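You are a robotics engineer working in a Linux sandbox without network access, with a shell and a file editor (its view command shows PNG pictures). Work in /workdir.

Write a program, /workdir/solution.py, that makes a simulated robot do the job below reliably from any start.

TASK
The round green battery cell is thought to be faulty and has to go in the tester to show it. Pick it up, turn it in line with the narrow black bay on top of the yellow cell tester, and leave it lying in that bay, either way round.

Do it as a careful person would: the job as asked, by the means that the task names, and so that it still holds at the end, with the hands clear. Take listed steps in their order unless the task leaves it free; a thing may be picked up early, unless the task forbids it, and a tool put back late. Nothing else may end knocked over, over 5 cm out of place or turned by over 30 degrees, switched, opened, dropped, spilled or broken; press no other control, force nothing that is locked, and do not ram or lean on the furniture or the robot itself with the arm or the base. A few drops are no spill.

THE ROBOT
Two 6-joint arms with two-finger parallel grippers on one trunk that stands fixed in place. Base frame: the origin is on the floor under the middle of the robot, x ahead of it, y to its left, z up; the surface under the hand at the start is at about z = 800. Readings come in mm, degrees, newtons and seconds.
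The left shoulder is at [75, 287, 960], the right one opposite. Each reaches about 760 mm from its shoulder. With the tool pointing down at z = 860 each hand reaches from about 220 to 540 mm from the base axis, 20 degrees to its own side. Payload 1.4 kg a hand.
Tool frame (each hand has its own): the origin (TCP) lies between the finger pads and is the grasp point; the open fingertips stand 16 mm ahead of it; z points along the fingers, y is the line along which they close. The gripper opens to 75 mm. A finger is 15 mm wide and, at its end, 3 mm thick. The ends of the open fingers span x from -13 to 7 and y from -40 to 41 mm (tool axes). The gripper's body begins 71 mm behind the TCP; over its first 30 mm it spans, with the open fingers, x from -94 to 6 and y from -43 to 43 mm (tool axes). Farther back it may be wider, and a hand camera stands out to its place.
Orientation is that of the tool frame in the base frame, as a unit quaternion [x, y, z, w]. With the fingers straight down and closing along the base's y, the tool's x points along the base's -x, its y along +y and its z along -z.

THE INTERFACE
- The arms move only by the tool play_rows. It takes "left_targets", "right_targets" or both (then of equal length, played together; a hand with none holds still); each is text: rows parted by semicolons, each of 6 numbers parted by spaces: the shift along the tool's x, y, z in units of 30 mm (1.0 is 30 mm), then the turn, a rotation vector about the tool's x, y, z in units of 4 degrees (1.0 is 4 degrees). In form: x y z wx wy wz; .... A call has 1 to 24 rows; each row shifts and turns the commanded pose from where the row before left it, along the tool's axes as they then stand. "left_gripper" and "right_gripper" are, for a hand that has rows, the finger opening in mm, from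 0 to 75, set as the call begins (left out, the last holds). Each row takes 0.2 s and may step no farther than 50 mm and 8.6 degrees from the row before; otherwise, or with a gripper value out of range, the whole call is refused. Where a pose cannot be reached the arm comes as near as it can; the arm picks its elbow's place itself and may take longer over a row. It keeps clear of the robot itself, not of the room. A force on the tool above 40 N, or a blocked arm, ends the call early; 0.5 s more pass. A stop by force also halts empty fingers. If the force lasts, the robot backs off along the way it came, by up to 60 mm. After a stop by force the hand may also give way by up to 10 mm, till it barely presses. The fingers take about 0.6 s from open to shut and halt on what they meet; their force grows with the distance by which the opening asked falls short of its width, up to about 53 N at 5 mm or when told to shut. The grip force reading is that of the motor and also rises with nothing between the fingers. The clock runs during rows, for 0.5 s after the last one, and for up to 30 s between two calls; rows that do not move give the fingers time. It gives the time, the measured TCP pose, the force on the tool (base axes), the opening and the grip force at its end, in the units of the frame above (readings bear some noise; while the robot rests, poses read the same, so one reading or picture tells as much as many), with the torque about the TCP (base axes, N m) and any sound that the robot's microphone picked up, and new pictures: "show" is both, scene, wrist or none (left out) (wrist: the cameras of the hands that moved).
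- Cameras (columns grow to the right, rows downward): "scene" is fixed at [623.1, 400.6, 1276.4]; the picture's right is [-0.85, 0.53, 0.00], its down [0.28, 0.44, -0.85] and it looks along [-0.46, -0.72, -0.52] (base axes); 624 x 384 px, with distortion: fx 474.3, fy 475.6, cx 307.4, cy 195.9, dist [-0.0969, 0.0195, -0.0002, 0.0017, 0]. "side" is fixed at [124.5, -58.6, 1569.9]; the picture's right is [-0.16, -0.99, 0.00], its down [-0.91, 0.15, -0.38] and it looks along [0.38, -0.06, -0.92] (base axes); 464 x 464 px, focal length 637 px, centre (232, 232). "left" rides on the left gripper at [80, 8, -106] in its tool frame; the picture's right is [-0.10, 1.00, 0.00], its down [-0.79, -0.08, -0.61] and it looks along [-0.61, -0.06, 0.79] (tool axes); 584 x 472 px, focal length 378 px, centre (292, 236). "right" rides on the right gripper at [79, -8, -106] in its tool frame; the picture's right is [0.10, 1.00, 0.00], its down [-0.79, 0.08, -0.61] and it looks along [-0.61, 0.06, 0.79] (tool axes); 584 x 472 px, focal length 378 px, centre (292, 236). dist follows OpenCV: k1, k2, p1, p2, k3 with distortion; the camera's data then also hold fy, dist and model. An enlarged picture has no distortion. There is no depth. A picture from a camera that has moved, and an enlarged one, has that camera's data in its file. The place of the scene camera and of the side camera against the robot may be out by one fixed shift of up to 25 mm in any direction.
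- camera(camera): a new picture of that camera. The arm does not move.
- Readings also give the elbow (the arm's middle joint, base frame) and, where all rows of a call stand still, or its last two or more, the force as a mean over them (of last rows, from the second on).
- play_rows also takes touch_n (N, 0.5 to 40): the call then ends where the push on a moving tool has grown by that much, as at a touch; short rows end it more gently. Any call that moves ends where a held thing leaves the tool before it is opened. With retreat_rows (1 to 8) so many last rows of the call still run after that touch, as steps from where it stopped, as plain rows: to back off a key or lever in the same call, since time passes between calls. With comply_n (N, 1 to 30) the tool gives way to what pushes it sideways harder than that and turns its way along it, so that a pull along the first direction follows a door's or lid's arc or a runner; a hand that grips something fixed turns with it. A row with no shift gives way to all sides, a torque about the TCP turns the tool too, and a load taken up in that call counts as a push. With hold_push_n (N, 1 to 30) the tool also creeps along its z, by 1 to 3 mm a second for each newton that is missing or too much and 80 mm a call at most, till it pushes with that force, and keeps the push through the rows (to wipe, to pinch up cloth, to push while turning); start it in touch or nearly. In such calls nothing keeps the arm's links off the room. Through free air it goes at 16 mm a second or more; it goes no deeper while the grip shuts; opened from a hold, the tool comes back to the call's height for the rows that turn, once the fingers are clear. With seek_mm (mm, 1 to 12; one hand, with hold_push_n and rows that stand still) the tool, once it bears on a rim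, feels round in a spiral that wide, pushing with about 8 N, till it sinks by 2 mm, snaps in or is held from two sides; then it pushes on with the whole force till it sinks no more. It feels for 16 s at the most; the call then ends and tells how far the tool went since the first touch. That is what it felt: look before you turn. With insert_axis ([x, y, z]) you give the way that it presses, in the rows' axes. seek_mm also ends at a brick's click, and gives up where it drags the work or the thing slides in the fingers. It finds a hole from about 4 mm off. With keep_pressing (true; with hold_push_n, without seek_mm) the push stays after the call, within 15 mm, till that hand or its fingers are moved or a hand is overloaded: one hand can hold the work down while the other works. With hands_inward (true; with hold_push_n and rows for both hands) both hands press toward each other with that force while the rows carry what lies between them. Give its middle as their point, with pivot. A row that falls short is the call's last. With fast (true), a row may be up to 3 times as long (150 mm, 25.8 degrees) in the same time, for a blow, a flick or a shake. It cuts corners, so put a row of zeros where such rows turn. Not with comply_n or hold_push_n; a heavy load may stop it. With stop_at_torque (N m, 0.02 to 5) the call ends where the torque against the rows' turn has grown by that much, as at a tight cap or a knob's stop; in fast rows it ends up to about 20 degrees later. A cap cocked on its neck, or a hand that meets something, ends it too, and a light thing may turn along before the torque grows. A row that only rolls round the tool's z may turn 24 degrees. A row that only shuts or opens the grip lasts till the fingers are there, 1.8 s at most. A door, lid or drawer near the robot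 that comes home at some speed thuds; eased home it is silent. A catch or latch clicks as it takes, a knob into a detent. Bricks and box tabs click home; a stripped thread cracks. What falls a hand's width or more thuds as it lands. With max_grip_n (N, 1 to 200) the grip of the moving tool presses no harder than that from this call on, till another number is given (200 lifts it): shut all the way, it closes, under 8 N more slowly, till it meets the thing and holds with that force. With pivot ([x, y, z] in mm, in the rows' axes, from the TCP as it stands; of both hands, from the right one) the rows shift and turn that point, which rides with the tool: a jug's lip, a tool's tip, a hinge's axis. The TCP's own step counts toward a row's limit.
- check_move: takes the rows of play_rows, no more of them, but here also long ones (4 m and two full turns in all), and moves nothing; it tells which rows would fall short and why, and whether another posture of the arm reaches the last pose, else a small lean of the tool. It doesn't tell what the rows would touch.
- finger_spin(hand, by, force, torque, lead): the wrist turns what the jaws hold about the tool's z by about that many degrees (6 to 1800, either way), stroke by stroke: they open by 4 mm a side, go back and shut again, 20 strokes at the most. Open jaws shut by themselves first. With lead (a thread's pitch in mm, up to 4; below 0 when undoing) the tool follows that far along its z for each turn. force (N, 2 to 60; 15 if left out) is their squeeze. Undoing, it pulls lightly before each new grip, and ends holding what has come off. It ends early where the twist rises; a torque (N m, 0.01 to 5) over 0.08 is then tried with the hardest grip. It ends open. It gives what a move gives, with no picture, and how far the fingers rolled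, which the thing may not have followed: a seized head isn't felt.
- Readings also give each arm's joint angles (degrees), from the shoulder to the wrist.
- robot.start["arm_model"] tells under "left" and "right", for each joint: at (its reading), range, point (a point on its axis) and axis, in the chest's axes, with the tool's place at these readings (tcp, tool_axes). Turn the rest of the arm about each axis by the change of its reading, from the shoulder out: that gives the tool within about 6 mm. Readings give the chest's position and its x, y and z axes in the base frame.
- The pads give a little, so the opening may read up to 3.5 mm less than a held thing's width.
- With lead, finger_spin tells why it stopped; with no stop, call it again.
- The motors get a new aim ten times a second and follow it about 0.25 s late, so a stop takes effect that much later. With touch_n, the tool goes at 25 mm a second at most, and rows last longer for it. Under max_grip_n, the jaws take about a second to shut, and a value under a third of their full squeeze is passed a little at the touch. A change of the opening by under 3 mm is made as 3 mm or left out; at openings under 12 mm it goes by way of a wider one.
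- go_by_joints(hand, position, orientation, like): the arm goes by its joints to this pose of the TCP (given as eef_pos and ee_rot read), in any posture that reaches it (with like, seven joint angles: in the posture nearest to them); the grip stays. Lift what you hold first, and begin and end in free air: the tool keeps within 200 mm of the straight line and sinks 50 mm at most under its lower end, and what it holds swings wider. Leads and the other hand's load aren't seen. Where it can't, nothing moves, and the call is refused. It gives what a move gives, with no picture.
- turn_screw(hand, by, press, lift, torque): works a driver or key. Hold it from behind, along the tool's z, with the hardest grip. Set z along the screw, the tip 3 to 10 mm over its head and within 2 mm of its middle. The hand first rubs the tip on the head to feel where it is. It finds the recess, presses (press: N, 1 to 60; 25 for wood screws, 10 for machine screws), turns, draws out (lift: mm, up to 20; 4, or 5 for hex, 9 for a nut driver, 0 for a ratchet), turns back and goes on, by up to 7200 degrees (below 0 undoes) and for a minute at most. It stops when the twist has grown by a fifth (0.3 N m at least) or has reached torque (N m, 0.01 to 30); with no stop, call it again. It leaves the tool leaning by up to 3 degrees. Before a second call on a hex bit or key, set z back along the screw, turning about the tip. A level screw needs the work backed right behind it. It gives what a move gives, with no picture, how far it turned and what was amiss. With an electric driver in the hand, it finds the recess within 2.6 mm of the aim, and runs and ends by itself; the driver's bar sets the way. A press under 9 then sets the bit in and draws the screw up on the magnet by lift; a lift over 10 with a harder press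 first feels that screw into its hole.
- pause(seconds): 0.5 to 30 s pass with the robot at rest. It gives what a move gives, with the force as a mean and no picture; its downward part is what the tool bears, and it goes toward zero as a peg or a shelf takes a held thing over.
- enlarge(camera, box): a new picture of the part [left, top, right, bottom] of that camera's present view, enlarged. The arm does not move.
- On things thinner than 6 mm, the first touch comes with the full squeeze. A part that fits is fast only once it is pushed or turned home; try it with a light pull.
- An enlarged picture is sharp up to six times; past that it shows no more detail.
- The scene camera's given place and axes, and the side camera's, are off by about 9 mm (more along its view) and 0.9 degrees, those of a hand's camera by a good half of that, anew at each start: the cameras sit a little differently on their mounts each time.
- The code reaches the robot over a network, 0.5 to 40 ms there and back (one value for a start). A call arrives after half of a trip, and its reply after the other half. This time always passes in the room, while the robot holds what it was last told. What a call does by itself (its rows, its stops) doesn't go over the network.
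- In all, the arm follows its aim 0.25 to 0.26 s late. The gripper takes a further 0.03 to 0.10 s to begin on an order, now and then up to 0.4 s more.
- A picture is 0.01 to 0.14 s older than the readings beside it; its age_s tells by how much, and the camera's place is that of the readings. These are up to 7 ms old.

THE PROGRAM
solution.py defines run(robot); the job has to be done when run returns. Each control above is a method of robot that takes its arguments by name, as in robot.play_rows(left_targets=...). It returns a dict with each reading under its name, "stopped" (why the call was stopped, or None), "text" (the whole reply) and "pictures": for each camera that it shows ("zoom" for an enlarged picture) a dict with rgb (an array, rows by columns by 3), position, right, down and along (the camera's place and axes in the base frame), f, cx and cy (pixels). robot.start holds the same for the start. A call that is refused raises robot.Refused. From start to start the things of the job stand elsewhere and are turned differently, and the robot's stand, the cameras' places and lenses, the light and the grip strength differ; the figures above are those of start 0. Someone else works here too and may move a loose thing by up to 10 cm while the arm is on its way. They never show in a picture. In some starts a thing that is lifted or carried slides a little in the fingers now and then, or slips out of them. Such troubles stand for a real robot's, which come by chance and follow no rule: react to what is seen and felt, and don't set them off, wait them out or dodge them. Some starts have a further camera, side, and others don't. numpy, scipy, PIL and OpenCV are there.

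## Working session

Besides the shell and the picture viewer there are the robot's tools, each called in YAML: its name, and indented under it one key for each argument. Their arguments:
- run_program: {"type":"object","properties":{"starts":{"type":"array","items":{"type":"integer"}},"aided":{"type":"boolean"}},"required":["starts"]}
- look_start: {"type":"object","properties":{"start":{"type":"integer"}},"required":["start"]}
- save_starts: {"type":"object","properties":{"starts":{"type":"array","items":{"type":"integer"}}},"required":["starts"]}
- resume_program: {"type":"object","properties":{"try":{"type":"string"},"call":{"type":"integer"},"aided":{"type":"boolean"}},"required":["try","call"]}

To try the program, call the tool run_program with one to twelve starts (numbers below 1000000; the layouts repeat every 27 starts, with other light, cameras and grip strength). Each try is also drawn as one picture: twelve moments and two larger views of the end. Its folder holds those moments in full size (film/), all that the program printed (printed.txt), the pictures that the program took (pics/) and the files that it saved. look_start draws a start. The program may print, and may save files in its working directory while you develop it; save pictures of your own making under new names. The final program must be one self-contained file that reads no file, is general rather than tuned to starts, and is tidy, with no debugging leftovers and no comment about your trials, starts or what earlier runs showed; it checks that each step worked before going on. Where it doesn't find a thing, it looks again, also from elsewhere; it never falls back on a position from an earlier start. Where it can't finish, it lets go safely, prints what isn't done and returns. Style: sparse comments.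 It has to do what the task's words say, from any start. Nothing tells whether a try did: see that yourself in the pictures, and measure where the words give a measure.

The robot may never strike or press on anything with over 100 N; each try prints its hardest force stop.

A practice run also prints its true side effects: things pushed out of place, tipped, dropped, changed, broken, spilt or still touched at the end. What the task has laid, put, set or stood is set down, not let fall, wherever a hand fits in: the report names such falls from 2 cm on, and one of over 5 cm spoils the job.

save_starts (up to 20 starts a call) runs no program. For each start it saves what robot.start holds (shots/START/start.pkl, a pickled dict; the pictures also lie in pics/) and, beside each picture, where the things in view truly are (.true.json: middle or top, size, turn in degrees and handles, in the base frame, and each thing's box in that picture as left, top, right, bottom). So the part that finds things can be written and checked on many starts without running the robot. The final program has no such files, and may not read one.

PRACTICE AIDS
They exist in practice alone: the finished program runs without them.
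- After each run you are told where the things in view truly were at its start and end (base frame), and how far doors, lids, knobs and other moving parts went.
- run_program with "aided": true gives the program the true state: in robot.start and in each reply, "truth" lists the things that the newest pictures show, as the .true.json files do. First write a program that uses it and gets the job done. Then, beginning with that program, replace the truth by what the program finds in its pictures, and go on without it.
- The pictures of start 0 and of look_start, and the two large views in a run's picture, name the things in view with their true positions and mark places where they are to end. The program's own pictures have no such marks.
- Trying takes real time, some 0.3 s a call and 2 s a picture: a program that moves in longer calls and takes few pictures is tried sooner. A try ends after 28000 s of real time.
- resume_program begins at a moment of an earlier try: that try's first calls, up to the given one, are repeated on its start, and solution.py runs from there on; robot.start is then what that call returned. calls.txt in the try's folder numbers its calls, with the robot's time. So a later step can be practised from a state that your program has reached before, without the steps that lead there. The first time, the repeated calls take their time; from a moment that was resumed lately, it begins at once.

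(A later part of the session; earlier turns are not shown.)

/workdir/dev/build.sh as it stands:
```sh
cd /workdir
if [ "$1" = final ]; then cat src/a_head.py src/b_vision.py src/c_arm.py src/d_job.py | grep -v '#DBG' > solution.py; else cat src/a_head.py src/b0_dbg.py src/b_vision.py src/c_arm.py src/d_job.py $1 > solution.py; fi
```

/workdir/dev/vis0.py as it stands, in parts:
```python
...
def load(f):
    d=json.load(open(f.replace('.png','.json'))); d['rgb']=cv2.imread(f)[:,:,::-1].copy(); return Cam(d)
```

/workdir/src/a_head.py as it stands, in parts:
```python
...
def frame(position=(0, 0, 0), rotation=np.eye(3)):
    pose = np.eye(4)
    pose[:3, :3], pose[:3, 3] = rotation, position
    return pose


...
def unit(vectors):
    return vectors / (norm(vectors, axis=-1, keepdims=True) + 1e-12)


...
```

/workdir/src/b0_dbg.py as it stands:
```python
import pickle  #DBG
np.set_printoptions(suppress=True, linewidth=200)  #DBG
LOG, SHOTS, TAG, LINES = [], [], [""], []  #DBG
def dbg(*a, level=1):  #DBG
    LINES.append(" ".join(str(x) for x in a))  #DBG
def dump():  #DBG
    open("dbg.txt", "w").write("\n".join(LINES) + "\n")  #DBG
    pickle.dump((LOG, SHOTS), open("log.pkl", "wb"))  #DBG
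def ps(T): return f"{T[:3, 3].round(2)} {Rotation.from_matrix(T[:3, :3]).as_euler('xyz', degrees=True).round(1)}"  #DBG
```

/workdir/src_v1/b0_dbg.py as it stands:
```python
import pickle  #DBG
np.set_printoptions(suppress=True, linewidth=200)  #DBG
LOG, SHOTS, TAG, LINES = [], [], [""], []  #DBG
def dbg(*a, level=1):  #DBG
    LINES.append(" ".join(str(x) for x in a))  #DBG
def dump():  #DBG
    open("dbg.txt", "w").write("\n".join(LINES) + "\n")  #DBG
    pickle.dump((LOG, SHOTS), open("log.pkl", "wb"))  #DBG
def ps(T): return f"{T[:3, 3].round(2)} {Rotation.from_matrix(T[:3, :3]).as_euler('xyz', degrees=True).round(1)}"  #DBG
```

```bash
cd /workdir && cat > dev/t_lag2.py <<'EOF'
import pickle,numpy as np
np.set_printoptions(suppress=True,linewidth=200,precision=2)
D=pickle.load(open('/workdir/dev/lag.pkl','rb'))
D=[d for d in D if abs(d['e'][2])<13 and d['prev'] is not None]
q=np.array([d['q'] for d in D]); lag=np.array([d['qc']-d['q'] for d in D])
# torque in N m: J rows 0..2 are mm/deg
tau=np.array([-(np.degrees(1)*d['J'][:3].T@d['F']/1000+d['J'][3:].T@d['M']) for d in D])
went=np.array([d['q']-d['prev'][0] for d in D]); cw=np.array([d['qc']-d['prev'][1] for d in D])
for lo,hi in [(0,40),(40,60),(60,90),(90,180)]:
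    m=(q[:,2]>=lo)&(q[:,2]<hi)
    print(lo,hi,m.sum(),'tau mean',tau[m].mean(0),'std',tau[m].std(0))
    for j in range(6):
        A=np.c_[lag[m],np.ones(m.sum())]
        c,*_=np.linalg.lstsq(A,tau[m,j],rcond=None)
        print('   j',j,c,'res %.2f'%(tau[m,j]-A@c).std(),'corr with sign(went) %.2f'%np.corrcoef(np.sign(went[m,j]),tau[m,j])[0,1])
m=[i for i,d in enumerate(D) if d['name']=='017_start20' and 18<d['i']<50]
for i in m: print(D[i]['i'],'cmd went',cw[i,1:4],'went',went[i,1:4],'lag',lag[i,1:4],'tau',tau[i,1:4])
EOF
python dev/t_lag2.py
```

```text
0 40 173 tau mean [-0.01 -0.28 -0.16 -0.03  0.02 -0.01] std [0.43 1.12 1.55 1.46 0.13 0.16]
   j 0 [ 0.96  0.07 -0.08 -0.14 -0.1   0.07  0.08] res 0.40 corr with sign(went) 0.24
   j 1 [-1.38  0.09  0.47  0.25  0.6  -0.74 -0.45] res 1.03 corr with sign(went) -0.32
   j 2 [-1.53 -0.56  0.35  0.4   0.82 -1.01 -0.57] res 1.38 corr with sign(went) 0.44
   j 3 [-1.17 -0.85  0.16  0.39  0.68 -0.9  -0.5 ] res 1.24 corr with sign(went) -0.53
   j 4 [-0.27 -0.06  0.01  0.04  0.11 -0.06 -0.02] res 0.12 corr with sign(went) -0.09
   j 5 [ 0.12  0.09 -0.03 -0.08 -0.08  0.16  0.04] res 0.14 corr with sign(went) 0.16
40 60 205 tau mean [ 0.02  0.07  0.03 -0.   -0.01  0.01] std [0.4  1.12 1.6  1.32 0.13 0.13]
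   j 0 [ 0.67  0.05 -0.07  0.04  0.05 -0.03 -0.01] res 0.36 corr with sign(went) 0.10
   j 1 [-0.66  0.37  1.27  0.36  0.35 -0.43  0.19] res 0.90 corr with sign(went) -0.30
   j 2 [-1.05 -0.27  1.68  0.91  0.46 -0.92  0.23] res 1.28 corr with sign(went) 0.54
   j 3 [-0.81 -0.55  1.19  0.78  0.36 -0.75  0.17] res 1.02 corr with sign(went) -0.25
   j 4 [-0.2  -0.03  0.02 -0.01  0.09 -0.01  0.  ] res 0.12 corr with sign(went) 0.08
   j 5 [ 0.17  0.04 -0.04  0.   -0.12  0.1   0.01] res 0.11 corr with sign(went) 0.21
60 90 212 tau mean [-0.   -0.07  0.    0.03  0.    0.  ] std [0.34 0.8  1.3  1.   0.12 0.1 ]
   j 0 [ 0.88  0.    0.12  0.12  0.09 -0.32  0.01] res 0.30 corr with sign(went) 0.20
   j 1 [-0.09  0.35  1.13  0.14 -0.08 -0.01  0.08] res 0.60 corr with sign(went) -0.06
   j 2 [-0.28 -0.38  1.62  0.5  -0.27  0.2   0.15] res 1.05 corr with sign(went) 0.54
   j 3 [-0.22 -0.57  1.02  0.42 -0.2   0.19  0.1 ] res 0.76 corr with sign(went) -0.30
   j 4 [-0.32 -0.01 -0.05 -0.05  0.03  0.1  -0.01] res 0.11 corr with sign(went) -0.04
   j 5 [0.09 0.04 0.01 0.03 0.05 0.03 0.  ] res 0.09 corr with sign(went) 0.14
90 180 105 tau mean [-0.02 -0.03  0.08  0.08  0.01 -0.01] std [0.2  0.42 0.85 0.56 0.1  0.07]
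   j 0 [ 0.32  0.02  0.05  0.03  0.07 -0.15 -0.01] res 0.18 corr with sign(went) 0.27
   j 1 [ 0.04  0.4   0.88  0.21  0.03 -0.07  0.01] res 0.25 corr with sign(went) 0.17
   j 2 [-0.27 -0.32  1.58  0.35  0.07 -0.1   0.  ] res 0.52 corr with sign(went) 0.57
   j 3 [-0.23 -0.5   0.78  0.2   0.07 -0.02  0.  ] res 0.33 corr with sign(went) -0.25
   j 4 [-0.25 -0.03 -0.02 -0.04  0.11  0.03  0.01] res 0.09 corr with sign(went) -0.05
   j 5 [ 0.1   0.01 -0.02 -0.   -0.04  0.01 -0.01] res 0.06 corr with sign(went) 0.28
19 cmd went [-0.03 -0.36  0.24] went [-0.25  0.48 -0.3 ] lag [-2.01  2.12 -1.25] tau [0.39 1.31 1.64]
20 cmd went [-0.21  0.43  0.  ] went [-0.48  0.93 -0.27] lag [-1.75  1.62 -0.98] tau [0.72 1.6  1.8 ]
21 cmd went [-0.02  0.27 -0.  ] went [-0.4   1.08 -0.41] lag [-1.37  0.81 -0.57] tau [-2.14 -2.43 -1.96]
22 cmd went [ 1.41 -1.71  0.79] went [ 1.22 -3.97  2.14] lag [-1.17  3.08 -1.93] tau [-0.77 -1.1  -1.08]
23 cmd went [-1.38  1.42 -1.08] went [-0.67  3.26 -2.17] lag [-1.89  1.24 -0.84] tau [-2.63 -2.51 -1.76]
24 cmd went [ 0.03 -1.01  0.82] went [ 0.08 -2.1   1.33] lag [-1.94  2.33 -1.35] tau [-0.73 -0.55 -0.28]
25 cmd went [ 1.24  0.14 -0.  ] went [-0.27  2.9  -1.5 ] lag [-0.43 -0.43  0.16] tau [-0.94 -0.82 -0.51]
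26 cmd went [ 0.68 -2.76  1.56] went [ 0.77 -5.05  2.93] lag [-0.52  1.86 -1.21] tau [-1.02 -1.52 -1.55]
27 cmd went [-0.93  2.69 -1.47] went [-0.24  2.38 -1.21] lag [-1.22  2.17 -1.47] tau [0.11 0.27 0.31]
28 cmd went [ 1.1  -0.25  0.01] went [-0.05  1.23 -1.17] lag [-0.07  0.69 -0.29] tau [1.09 1.06 0.75]
29 cmd went [ 0.2  -1.34  1.13] went [ 0.49 -1.4   1.05] lag [-0.36  0.74 -0.21] tau [-0.97 -1.06 -0.86]
30 cmd went [-1.13  1.05 -0.02] went [-0.06  0.24 -0.02] lag [-1.43  1.56 -0.2 ] tau [0.81 1.27 1.29]
31 cmd went [-0.22  0.3   0.  ] went [-0.27  0.17  0.79] lag [-1.38  1.69 -0.99] tau [-1.05 -1.11 -0.89]
32 cmd went [-0.45  1.98 -2.36] went [ 0.33  0.06 -1.31] lag [-2.15  3.61 -2.03] tau [0.62 1.05 1.1 ]
33 cmd went [-0.54  0.07 -0.46] went [-0.07  0.4  -0.49] lag [-2.62  3.28 -2.  ] tau [0.18 1.16 1.56]
34 cmd went [ 0.3  -0.63  0.45] went [-0.05  0.1  -0.05] lag [-2.27  2.56 -1.51] tau [0.79 1.5  1.62]
35 cmd went [-0.03  0.06  0.  ] went [-0.58  1.22 -0.57] lag [-1.73  1.41 -0.94] tau [0.3  1.38 1.76]
36 cmd went [-0.19  0.46 -0.  ] went [-0.99  1.84 -0.69] lag [-0.93  0.03 -0.25] tau [0.13 1.53 2.06]
37 cmd went [ 1.74 -2.1   0.9 ] went [ 0.46 -2.05  1.18] lag [ 0.35 -0.02 -0.53] tau [-0.24 -0.68 -0.82]
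38 cmd went [ 0.68 -0.04  0.  ] went [ 1.88 -1.37  0.08] lag [-0.85  1.31 -0.61] tau [0.87 2.11 2.46]
39 cmd went [-1.94  1.51 -0.  ] went [-1.21  1.94 -0.74] lag [-1.58  0.88  0.13] tau [-0.11  0.76  1.16]
40 cmd went [ 0.96 -1.38  0.82] went [ 0.02 -2.07  1.79] lag [-0.64  1.56 -0.84] tau [-0.97 -1.47 -1.45]
41 cmd went [ 0.1   1.37 -1.15] went [-0.08  2.69 -2.48] lag [-0.46  0.25  0.48] tau [0.98 1.33 1.19]
42 cmd went [ 0.19 -2.02  1.52] went [ 0.17 -2.88  2.83] lag [-0.45  1.11 -0.82] tau [-2.37 -2.37 -1.78]
43 cmd went [-0.01  1.89 -1.51] went [-0.33  3.05 -2.43] lag [-0.13 -0.05  0.1 ] tau [0.5  1.03 1.11]
44 cmd went [ 0.35 -2.18  1.13] went [ 0.97 -3.97  2.55] lag [-0.75  1.74 -1.32] tau [-1.13 -1.57 -1.51]
45 cmd went [-1.47  2.3  -1.62] went [-0.68  2.73 -1.99] lag [-1.53  1.31 -0.95] tau [-0.73 -0.57 -0.32]
46 cmd went [-1.66  2.16 -0.75] went [-1.12  1.8  -0.93] lag [-2.07  1.67 -0.78] tau [-0.12  0.82  1.24]
47 cmd went [-0.53  0.63  0.  ] went [-1.12  1.52 -0.24] lag [-1.48  0.78 -0.54] tau [1.29 2.18 2.14]
48 cmd went [ 1.12 -1.06  0.  ] went [-0.13  0.38 -0.54] lag [-0.22 -0.67  0.01] tau [-0.36 -0.3  -0.18]
49 cmd went [ 0.71 -1.54  1.06] went [ 0.11 -0.77  0.23] lag [ 0.38 -1.43  0.83] tau [-1.82 -1.86 -1.35]
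```

```bash
cd /workdir && python - <<'EOF'
import sys,pickle,numpy as np; sys.path[:0]=['/workdir']
from solution import *
L,S=pickle.load(open('runs/017_start20/log.pkl','rb'))
print(L[22][2]['text'])
for i in range(19,45):
    s,c,r=L[i]; print(i,r['right_joint angles'],r['chest position'],r['right_eef_pos'],c[:3,3].round(1),r['right_elbow'])
st=pickle.load(open('shots/20/start.pkl','rb')); print(st['arm_model']['right'])
EOF
sed -n 44,50p runs/017_start20/calls.txt | cut -c1-300
```

```text
time_s: 43.9
left_eef_pos: [260.7, 330.7, 969.3]
left_ee_rot: [-0.001, 1.0, 0.003, -0.002]
left_contact_force: [2.0, -0.9, -0.6]
left_moment: [0.05, 0.01, 0.0]
left_opening: 27.4
left_finger_force: 0.2
left_joint angles: [-7.0, -5.3, 0.0, 112.1, 73.4, 90.3, -6.9]
left_elbow: [56.0, 299.0, 1222.9]
right_eef_pos: [530.2, 40.9, 871.8]
right_ee_rot: [-0.013, 0.962, -0.005, 0.273]
right_contact_force: [-3.4, -3.1, -0.7]
right_moment: [0.03, -0.01, 0.0]
right_opening: 12.5
right_finger_force: 53.7
right_joint angles: [39.2, 65.6, 0.0, 30.4, 58.5, 109.5, 33.2]
right_elbow: [261.9, -135.9, 1068.9]
right joints allow a turn about the tool's z of: [80.0, -10.0]
chest position: [-0.1, -0.2, 960.1]
chest axes: [[1.0, 0.0, 0.0], [0.0, 1.0, 0.0], [0.0, 0.0, 1.0]]
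19 [39.2, 65.3, 0.0, 32.2, 57.2, 109.5, 33.2] [-0.1, -0.2, 960.1] [529.8, 40.7, 865.9] [530.   41.6 875.3] [261.2, -136.0, 1070.0]
20 [39.2, 64.9, 0.0, 33.1, 56.9, 109.5, 33.2] [-0.1, -0.2, 960.1] [528.9, 39.5, 865.7] [529.2  40.7 875. ] [261.1, -136.0, 1072.2]
21 [39.2, 64.4, 0.0, 34.4, 56.4, 109.5, 33.2] [-0.1, -0.2, 960.1] [527.5, 38.8, 864.1] [528.4  40.2 873.7] [259.9, -137.1, 1074.1]
22 [39.2, 65.6, 0.0, 30.4, 58.5, 109.5, 33.2] [-0.1, -0.2, 960.1] [530.2, 40.9, 871.8] [529.1  40.5 868.5] [261.9, -135.9, 1068.9]
23 [39.1, 65.0, 0.0, 33.6, 56.4, 109.5, 33.2] [-0.1, -0.2, 960.1] [529.2, 39.4, 862.7] [530.3  41.3 875.4] [260.9, -136.2, 1071.9]
24 [39.2, 65.0, 0.0, 31.5, 57.7, 109.5, 33.2] [-0.1, -0.2, 960.1] [530.5, 41.0, 872.1] [530.2  41.8 879.8] [260.9, -136.2, 1071.9]
25 [39.2, 64.7, 0.0, 34.6, 56.1, 109.5, 33.3] [-0.1, -0.2, 960.1] [527.2, 39.0, 860.3] [528.3  40.4 866.8] [260.0, -136.9, 1072.9]
26 [39.1, 65.0, 0.0, 30.4, 58.5, 109.5, 33.2] [-0.1, -0.2, 960.1] [531.3, 41.4, 877.4] [530.4  41.6 873.7] [261.1, -136.0, 1071.0]
27 [39.2, 65.3, 0.0, 31.7, 58.0, 109.5, 33.3] [-0.1, -0.2, 960.1] [528.8, 39.8, 867.9] [528.5  40.5 869.6] [260.9, -136.1, 1069.9]
28 [39.2, 65.3, 0.0, 32.9, 56.8, 109.5, 33.3] [-0.1, -0.2, 960.1] [528.9, 40.4, 862.9] [527.8  39.9 860.2] [260.9, -136.1, 1069.9]
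29 [39.2, 65.7, 0.0, 31.8, 57.6, 109.5, 33.2] [-0.1, -0.2, 960.1] [529.1, 40.0, 864.6] [528.   39.5 864.3] [262.0, -135.1, 1069.0]
30 [39.2, 65.6, 0.0, 32.0, 57.6, 109.5, 33.2] [-0.1, -0.2, 960.1] [528.4, 39.8, 863.9] [526.5  38.4 869.5] [262.0, -135.1, 1069.0]
31 [39.2, 65.6, 0.0, 31.6, 58.8, 109.5, 33.2] [-0.1, -0.2, 960.1] [526.1, 37.2, 864.6] [526.1  37.7 870. ] [262.1, -136.1, 1069.0]
32 [39.2, 65.5, 0.0, 32.4, 57.0, 109.5, 33.2] [-0.1, -0.2, 960.1] [529.4, 40.5, 862.7] [528.7  39.4 866.1] [262.1, -135.0, 1069.2]
33 [39.1, 65.4, 0.0, 33.0, 56.5, 109.6, 33.4] [-0.1, -0.2, 960.1] [530.5, 40.2, 861.7] [531.6  39.5 871.5] [261.9, -136.1, 1070.1]
34 [39.1, 65.4, 0.0, 33.0, 56.5, 109.6, 33.4] [-0.1, -0.2, 960.1] [530.4, 40.2, 861.7] [531.5  39.6 871.5] [261.9, -136.1, 1070.1]
35 [39.1, 65.0, 0.0, 34.0, 56.0, 109.6, 33.4] [-0.1, -0.2, 960.1] [529.6, 39.4, 861.3] [531.4  39.5 871.4] [261.0, -136.0, 1072.0]
36 [39.1, 64.1, 0.0, 35.6, 55.5, 109.6, 33.4] [-0.1, -0.2, 960.1] [527.8, 37.9, 861.4] [530.2  38.7 870.7] [260.0, -138.1, 1075.1]
37 [39.2, 64.7, 0.0, 33.3, 56.8, 109.6, 33.4] [-0.1, -0.2, 960.1] [529.1, 39.5, 867.0] [531.1  39.6 864.5] [261.0, -136.9, 1073.0]
38 [39.1, 66.1, 0.0, 32.7, 56.4, 109.6, 33.5] [-0.1, -0.2, 960.1] [530.7, 39.8, 856.3] [530.4  38.7 858. ] [263.1, -134.9, 1066.9]
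39 [39.1, 65.0, 0.0, 34.4, 55.8, 109.7, 33.5] [-0.1, -0.2, 960.1] [529.2, 38.5, 858.2] [528.8  37.1 868.5] [260.8, -136.0, 1070.9]
40 [39.1, 65.3, 0.0, 31.9, 57.9, 109.7, 33.5] [-0.1, -0.2, 960.1] [529.5, 38.4, 867.4] [529.1  37.  865.9] [262.0, -136.0, 1070.0]
41 [39.0, 65.1, 0.0, 34.8, 55.3, 109.8, 33.5] [-0.1, -0.2, 960.1] [530.2, 38.0, 856.1] [528.7  36.7 858.7] [261.9, -137.1, 1071.0]
42 [39.1, 65.2, 0.0, 32.0, 58.0, 109.8, 33.5] [-0.1, -0.2, 960.1] [528.8, 37.9, 867.1] [528.   39.2 866.3] [261.9, -135.9, 1071.1]
43 [39.1, 65.1, 0.0, 34.7, 55.8, 109.9, 33.5] [-0.1, -0.2, 960.1] [528.6, 36.9, 856.3] [527.4  38.6 857.6] [261.0, -136.0, 1071.1]
44 [39.2, 66.1, 0.0, 30.7, 58.4, 109.9, 33.5] [-0.1, -0.2, 960.1] [529.5, 39.8, 865.9] [529.2  40.9 865.1] [262.0, -135.0, 1067.1]
{'at': [26.56, 7.77, 0.0, 93.96, 78.2, 89.59, 26.41], 'range': [[-148.0, 173.0], [-88.0, 118.0], [0.0, 0.0], [2.0, 175.0], [-88.0, 88.0], [2.0, 178.0], [-118.0, 118.0]], 'point': [[60.0, -300.0, -40.9], [77.9, -291.0, 0.0], [77.9, -291.0, 0.0], [109.8, -275.1, 261.6], [335.3, -162.4, 270.5], [370.7, -144.7, 196.6], [335.3, -162.1, 161.2]], 'axis': [[0.0, 0.0, 1.0], [-0.4471, 0.8945, 0.0], [0.0, 0.0, 0.0], [-0.4471, 0.8945, 0.0], [-0.4471, 0.8945, 0.0], [-0.8945, -0.4471, -0.0014], [-0.002, 0.007, -1.0]], 'slides': [False, False, False, False, False, False, False], 'tcp': [291.1, -161.3, 30.3], 'tool_axes': [[-1.0, -0.0026, 0.002], [-0.0026, 1.0, 0.0071], [-0.002, 0.007, -1.0]]}
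44 47.1 s play_rows
45 48.0 s play_rows
46 49.2 s play_rows
47 50.1 s play_rows
48 51.1 s play_rows
49 52.0 s play_rows
50 53.0 s play_rows
```

```bash
cd /workdir && cat > dev/x_far.py <<'EOF'

def run(robot):
    r = robot.start
    def P(r): return frame(r["right_eef_pos"], Rotation.from_quat(r["right_ee_rot"]).as_matrix())
    R = P(r)[:3, :3]
    u = unit(np.array([452., 330, 0])); z = np.array([0, 0, 1.])
    out = []
    cmd = np.zeros(2); p0 = P(r)[:3, 3]
    def go(dr, dz, n=1, still=1, tag=""):
        nonlocal cmd
        d = R.T @ (dr * u + dz * z) / 30 / n
        rows = [" ".join(f"{v:.5f}" for v in (*d, 0, 0, 0))] * n + ["0 0 0 0 0 0"] * still
        r = robot.play_rows(right_targets="; ".join(rows))
        cmd = cmd + (dr, dz)
        p = P(r)[:3, 3] - p0
        q = np.array(r["right_joint angles"])
        out.append(f"{tag} n{n} d {dr:5.1f} {dz:5.1f} cmd {cmd.round(1)} at {p@u:6.1f} {p[2]:6.1f} q {q[[1,3,4]]} t {r['time_s']}")
    go(0, 40, 4)
    for k in range(2): go(0, 0, tag="  still")
    for dr, dz in ((2, 0), (2, 0), (-2, 0), (-2, 0), (0, 5), (0, -5), (0, -5), (0, 5)):
        go(dr, dz, tag="jump")
        go(0, 0, tag="  still")
    for dr, dz in ((2, 0), (2, 0), (-2, 0), (-2, 0), (0, 5), (0, -5), (0, -5), (0, 5)):
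        go(dr, dz, 12, tag="ramp")
    for k in range(10): go(0.5, 0, tag="tiny")
    for k in range(10): go(-0.5, 0, tag="tiny")
    for k in range(14): go(0, -1, tag="tinyz")
    open("dbg.txt", "w").write("\n".join(out) + "\n")
EOF
sh dev/build.sh dev/x_far.py
```

```text
(no output)
```

resume_program:
  try: "017_start20"
  call: 44
  aided: true

```text
start 20: the program ran to its end; ended at 123 s after 61 calls; force stops 0; side effects: cell is still touched; picture: runs/018_start20/film.png
truly, at the start (base frame, mm): rechargeable cell middle [395.0, -117.0, 807.0], turned 35.0 degrees; tester bay top [534.0, 34.0, 822.0], turned 0.0 degrees; rechargeable cell middle [414.0, -200.0, 807.0], turned -90.0 degrees; parts scale tare button middle [489.0, 155.0, 819.0], slid to -0.0 (shut 0.0, open 2.0); tester spring contact middle [509.0, 34.0, 829.0], slid to -0.0 (shut 0.0, open 4.0); direction pad middle [527.0, -198.0, 806.0], turned -90.0 degrees; compartment divider middle [539.0, -243.0, 821.0], turned -90.0 degrees; direction pad middle [544.0, -224.0, 806.0], turned -65.0 degrees; flex film bag middle [559.0, -268.0, 841.0], its own corners [[534.0, -231.0, 842.0], [538.0, -308.0, 837.0], [577.0, -298.0, 842.0], [586.0, -234.0, 841.0]], 100% lying open; cell tester middle [534.0, 10.0, 817.0], turned 0.0 degrees; flex film bag middle [566.0, -277.0, 840.0], its own corners [[531.0, -226.0, 841.0], [534.0, -323.0, 835.0], [598.0, -326.0, 841.0], [601.0, -233.0, 837.0]], 100% lying open; load test button middle [561.0, -10.0, 825.0], slid to -0.0 (shut 0.0, open 3.0); organiser lid middle [587.0, -303.0, 849.0], turned to -0.0 degrees (shut 0.0, open 185.0); battery cover middle [584.0, -251.0, 805.0], turned -91.0 degrees; compartment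 divider middle [539.0, -359.0, 821.0], turned -90.0 degrees; round four-way contact pad middle [547.0, -343.0, 803.0], turned -90.0 degrees
truly, at the end (base frame, mm): rechargeable cell middle [530.0, 34.0, 857.0], turned 1.0 degrees; tester bay top [534.0, 34.0, 822.0], turned 0.0 degrees; tester spring contact middle [509.0, 34.0, 829.0], slid to -0.0 (shut 0.0, open 4.0); cell tester middle [534.0, 10.0, 817.0], turned 0.0 degrees; load test button middle [561.0, -10.0, 825.0], slid to -0.0 (shut 0.0, open 3.0); parts scale tare button middle [489.0, 155.0, 819.0], slid to -0.0 (shut 0.0, open 2.0); parts scale middle [575.0, 210.0, 809.0], turned -90.0 degrees; direction pad middle [527.0, -198.0, 806.0], turned -90.0 degrees; rechargeable cell middle [714.0, -140.0, 807.0], turned -63.0 degrees; rechargeable cell middle [414.0, -200.0, 807.0], turned -90.0 degrees; direction pad middle [544.0, -224.0, 806.0], turned -65.0 degrees; compartment divider middle [539.0, -243.0, 821.0], turned -90.0 degrees; battery pack middle [602.0, -240.0, 805.0], turned -89.0 degrees; cell charger middle [800.0, 120.0, 818.0], turned -90.0 degrees; mini screwdriver middle [637.0, -247.0, 805.0], turned -90.0 degrees; battery cover middle [584.0, -251.0, 805.0], turned -91.0 degrees
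truly, parts that move: parts scale tare button slides from 0 (shut) to 2 (open) mm: -0 at the start, -0 to -0 on the way, -0 at the end; tester spring contact slides from 0 (shut) to 4 (open) mm: -0 at the start, -0 to -0 on the way, -0 at the end; load test button slides from 0 (shut) to 3 (open) mm: -0 at the start, -0 to -0 on the way, -0 at the end; organiser lid turns from 0 (shut) to 185 (open) degrees: -0 at the start, -0 to -0 on the way, -0 at the end
```

```bash
cd /workdir && cat runs/018_start20/dbg.txt
```

```text
 n4 d   0.0  40.0 cmd [ 0. 40.] at    1.3   36.4 q [67.7 20.5 66.1] t 48.2
  still n1 d   0.0   0.0 cmd [ 0. 40.] at    1.3   36.6 q [67.7 20.5 66.1] t 49.2
  still n1 d   0.0   0.0 cmd [ 0. 40.] at    1.4   36.6 q [67.7 20.5 66.1] t 50.1
jump n1 d   2.0   0.0 cmd [ 2. 40.] at    2.9   35.3 q [69.4 17.3 67.4] t 51.2
  still n1 d   0.0   0.0 cmd [ 2. 40.] at    3.0   35.5 q [69.4 17.2 67.4] t 52.1
jump n1 d   2.0   0.0 cmd [ 4. 40.] at    3.2   35.5 q [69.4 17.2 67.4] t 53.1
  still n1 d   0.0   0.0 cmd [ 4. 40.] at    3.2   35.5 q [69.4 17.2 67.4] t 54.0
jump n1 d  -2.0   0.0 cmd [ 2. 40.] at   -1.9   20.7 q [68.8 21.4 65.9] t 55.0
  still n1 d   0.0   0.0 cmd [ 2. 40.] at   -1.9   20.7 q [68.8 21.4 65.9] t 55.9
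jump n1 d  -2.0   0.0 cmd [ 0. 40.] at   -3.6   21.9 q [65.5 27.9 62.4] t 56.9
  still n1 d   0.0   0.0 cmd [ 0. 40.] at   -3.6   21.9 q [65.4 27.9 62.4] t 57.8
jump n1 d   0.0   5.0 cmd [ 0. 45.] at   -4.0   26.8 q [65.5 26.7 63.5] t 58.7
  still n1 d   0.0   0.0 cmd [ 0. 45.] at   -4.0   26.9 q [65.5 26.7 63.5] t 59.7
jump n1 d   0.0  -5.0 cmd [ 0. 40.] at   -4.8   20.2 q [64.7 29.6 61.5] t 60.6
  still n1 d   0.0   0.0 cmd [ 0. 40.] at   -4.7   20.3 q [64.7 29.6 61.5] t 61.6
jump n1 d   0.0  -5.0 cmd [ 0. 35.] at   -5.0   16.3 q [64.1 31.9 59.9] t 62.5
  still n1 d   0.0   0.0 cmd [ 0. 35.] at   -5.0   16.3 q [64.1 31.9 59.9] t 63.5
jump n1 d   0.0   5.0 cmd [ 0. 40.] at   -4.7   23.6 q [64.2 30.1 61.3] t 64.4
  still n1 d   0.0   0.0 cmd [ 0. 40.] at   -4.6   23.7 q [64.2 30.1 61.3] t 65.3
ramp n12 d   2.0   0.0 cmd [ 2. 40.] at   -0.5   34.7 q [65.3 25.5 63.5] t 68.5
ramp n12 d   2.0   0.0 cmd [ 4. 40.] at    0.9   33.9 q [67.2 22.1 65.2] t 71.6
ramp n12 d  -2.0   0.0 cmd [ 2. 40.] at   -2.0   22.6 q [66.8 25.1 63.8] t 74.8
ramp n12 d  -2.0   0.0 cmd [ 0. 40.] at   -4.7   21.8 q [65.1 28.7 62.2] t 77.9
ramp n12 d   0.0   5.0 cmd [ 0. 45.] at   -4.8   28.6 q [64.7 27.9 62.9] t 81.1
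ramp n12 d   0.0  -5.0 cmd [ 0. 40.] at   -3.6   28.5 q [64.7 27.9 62.6] t 84.2
ramp n12 d   0.0  -5.0 cmd [ 0. 35.] at   -4.5   18.1 q [64.5 30.7 60.7] t 87.3
ramp n12 d   0.0   5.0 cmd [ 0. 40.] at   -3.6   24.2 q [64.4 29.5 61.5] t 90.5
tiny n1 d   0.5   0.0 cmd [ 0.5 40. ] at   -3.4   26.7 q [64.5 28.7 62. ] t 91.4
tiny n1 d   0.5   0.0 cmd [ 1. 40.] at   -2.3   30.3 q [64.6 27.9 62.4] t 92.4
tiny n1 d   0.5   0.0 cmd [ 1.5 40. ] at   -0.9   32.8 q [65.1 26.4 63. ] t 93.3
tiny n1 d   0.5   0.0 cmd [ 2. 40.] at   -0.5   34.8 q [65.6 24.9 63.9] t 94.3
tiny n1 d   0.5   0.0 cmd [ 2.5 40. ] at   -0.4   34.4 q [65.9 24.5 64.1] t 95.2
tiny n1 d   0.5   0.0 cmd [ 3. 40.] at    0.7   34.4 q [66.5 23.4 64.5] t 96.2
tiny n1 d   0.5   0.0 cmd [ 3.5 40. ] at    0.7   34.5 q [66.4 23.3 64.5] t 97.1
tiny n1 d   0.5   0.0 cmd [ 4. 40.] at    1.8   35.3 q [68.5 19.2 66.7] t 98.0
tiny n1 d   0.5   0.0 cmd [ 4.5 40. ] at    1.9   35.8 q [68.5 19.1 66.7] t 99.0
tiny n1 d   0.5   0.0 cmd [ 5. 40.] at    3.3   35.5 q [69.3 17.5 67.2] t 99.9
tiny n1 d  -0.5   0.0 cmd [ 4.5 40. ] at    3.3   35.5 q [69.3 17.5 67.2] t 100.9
tiny n1 d  -0.5   0.0 cmd [ 4. 40.] at    2.3   35.5 q [69.3 17.4 67.6] t 101.8
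tiny n1 d  -0.5   0.0 cmd [ 3.5 40. ] at    0.8   29.1 q [69.5 18.4 67.2] t 102.8
tiny n1 d  -0.5   0.0 cmd [ 3. 40.] at    0.8   29.0 q [69.5 18.4 67.2] t 103.7
tiny n1 d  -0.5   0.0 cmd [ 2.5 40. ] at   -2.5   22.0 q [67.3 24.2 64.4] t 104.7
tiny n1 d  -0.5   0.0 cmd [ 2. 40.] at   -2.8   21.7 q [66.8 25.2 63.9] t 105.6
tiny n1 d  -0.5   0.0 cmd [ 1.5 40. ] at   -2.8   21.8 q [66.8 25.3 63.9] t 106.5
tiny n1 d  -0.5   0.0 cmd [ 1. 40.] at   -4.2   21.6 q [65.6 27.6 62.7] t 107.5
tiny n1 d  -0.5   0.0 cmd [ 0.5 40. ] at   -4.3   21.6 q [65.6 27.6 62.7] t 108.4
tiny n1 d  -0.5   0.0 cmd [ 0. 40.] at   -4.8   21.6 q [64.7 29.5 61.7] t 109.6
tinyz n1 d   0.0  -1.0 cmd [ 0. 39.] at   -5.7   20.3 q [64.3 30.6 61.1] t 110.5
tinyz n1 d   0.0  -1.0 cmd [ 0. 38.] at   -5.6   19.1 q [64.1 31.  60.8] t 111.5
tinyz n1 d   0.0  -1.0 cmd [ 0. 37.] at   -4.0   24.4 q [64.2 29.9 61.3] t 112.4
tinyz n1 d   0.0  -1.0 cmd [ 0. 36.] at   -3.8   24.5 q [64.1 30.  61.2] t 113.3
tinyz n1 d   0.0  -1.0 cmd [ 0. 35.] at   -4.7   20.0 q [64.  31.1 60.5] t 114.3
tinyz n1 d   0.0  -1.0 cmd [ 0. 34.] at   -5.7   16.1 q [63.5 33.1 59.3] t 115.2
tinyz n1 d   0.0  -1.0 cmd [ 0. 33.] at   -5.7   16.0 q [63.5 33.  59.3] t 116.2
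tinyz n1 d   0.0  -1.0 cmd [ 0. 32.] at   -6.1   14.2 q [63.2 34.1 58.6] t 117.1
tinyz n1 d   0.0  -1.0 cmd [ 0. 31.] at   -5.9   14.4 q [63.1 34.1 58.6] t 118.1
tinyz n1 d   0.0  -1.0 cmd [ 0. 30.] at   -5.2   12.9 q [63.1 34.5 58.1] t 119.0
tinyz n1 d   0.0  -1.0 cmd [ 0. 29.] at   -4.8   13.4 q [63.2 34.3 58.1] t 120.0
tinyz n1 d   0.0  -1.0 cmd [ 0. 28.] at   -3.9   14.7 q [63.2 34.1 58.1] t 120.9
tinyz n1 d   0.0  -1.0 cmd [ 0. 27.] at   -3.3   15.0 q [63.2 34.1 57.9] t 121.8
tinyz n1 d   0.0  -1.0 cmd [ 0. 26.] at   -3.0   14.9 q [63.1 34.1 57.8] t 122.8
```

```bash
cd /workdir && cat > dev/t_q.py <<'EOF'
import sys,pickle,numpy as np,itertools; sys.path[:0]=['/workdir']
from solution import *
D=pickle.load(open('/workdir/dev/lag.pkl','rb'))
for name in ('017_start20','016_start20'):
    L,S=pickle.load(open(f'/workdir/runs/{name}/log.pkl','rb'))
    d=[x for x in D if x['name']==name and x['q'][2]<42 and abs(x['e'][2])<13]
    c=np.array([L[x['i']][1][:3,3] for x in d]); lag=np.array([x['qc']-x['q'] for x in d]); went=np.array([x['q']-x['prev'][0] for x in d])
    y=lag[:,3]; u=np.array([.81,.59])
    print(name,len(d),'std',y.std().round(2),'corr with went',np.corrcoef(y,went[:,3])[0,1].round(2),'lag autocorr',np.corrcoef(y[1:],y[:-1])[0,1].round(2))
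    for q in (0.5,1,1.5,2,2.5,3):
        best=[]
        for px,py in itertools.product(np.arange(0,q,q/10),repeat=2):
            r=np.round((c[:,:2]+(px,py))/q)*q-(c[:,:2]+(px,py))
            best.append((np.corrcoef(y,r@u)[0,1].round(2),px.round(2),py.round(2)))
        print(q,min(best))
EOF
python dev/t_q.py
```

```text
017_start20 70 std 0.72 corr with went -0.18 lag autocorr 0.44
0.5 (np.float64(-0.34), np.float64(0.25), np.float64(0.0))
1 (np.float64(-0.35), np.float64(0.5), np.float64(0.0))
1.5 (np.float64(-0.38), np.float64(0.3), np.float64(0.75))
2 (np.float64(-0.25), np.float64(0.0), np.float64(1.8))
2.5 (np.float64(-0.28), np.float64(2.25), np.float64(0.0))
3 (np.float64(-0.23), np.float64(2.4), np.float64(0.0))
016_start20 95 std 0.78 corr with went 0.13 lag autocorr 0.61
0.5 (np.float64(-0.13), np.float64(0.4), np.float64(0.3))
1 (np.float64(-0.13), np.float64(0.7), np.float64(0.1))
1.5 (np.float64(-0.24), np.float64(0.45), np.float64(0.3))
2 (np.float64(-0.21), np.float64(0.8), np.float64(0.4))
2.5 (np.float64(-0.17), np.float64(0.75), np.float64(1.25))
3 (np.float64(-0.29), np.float64(1.2), np.float64(0.9))
```

```bash
cd /workdir && sh dev/build.sh && python -c "import solution"
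```

```text
(no output)
```

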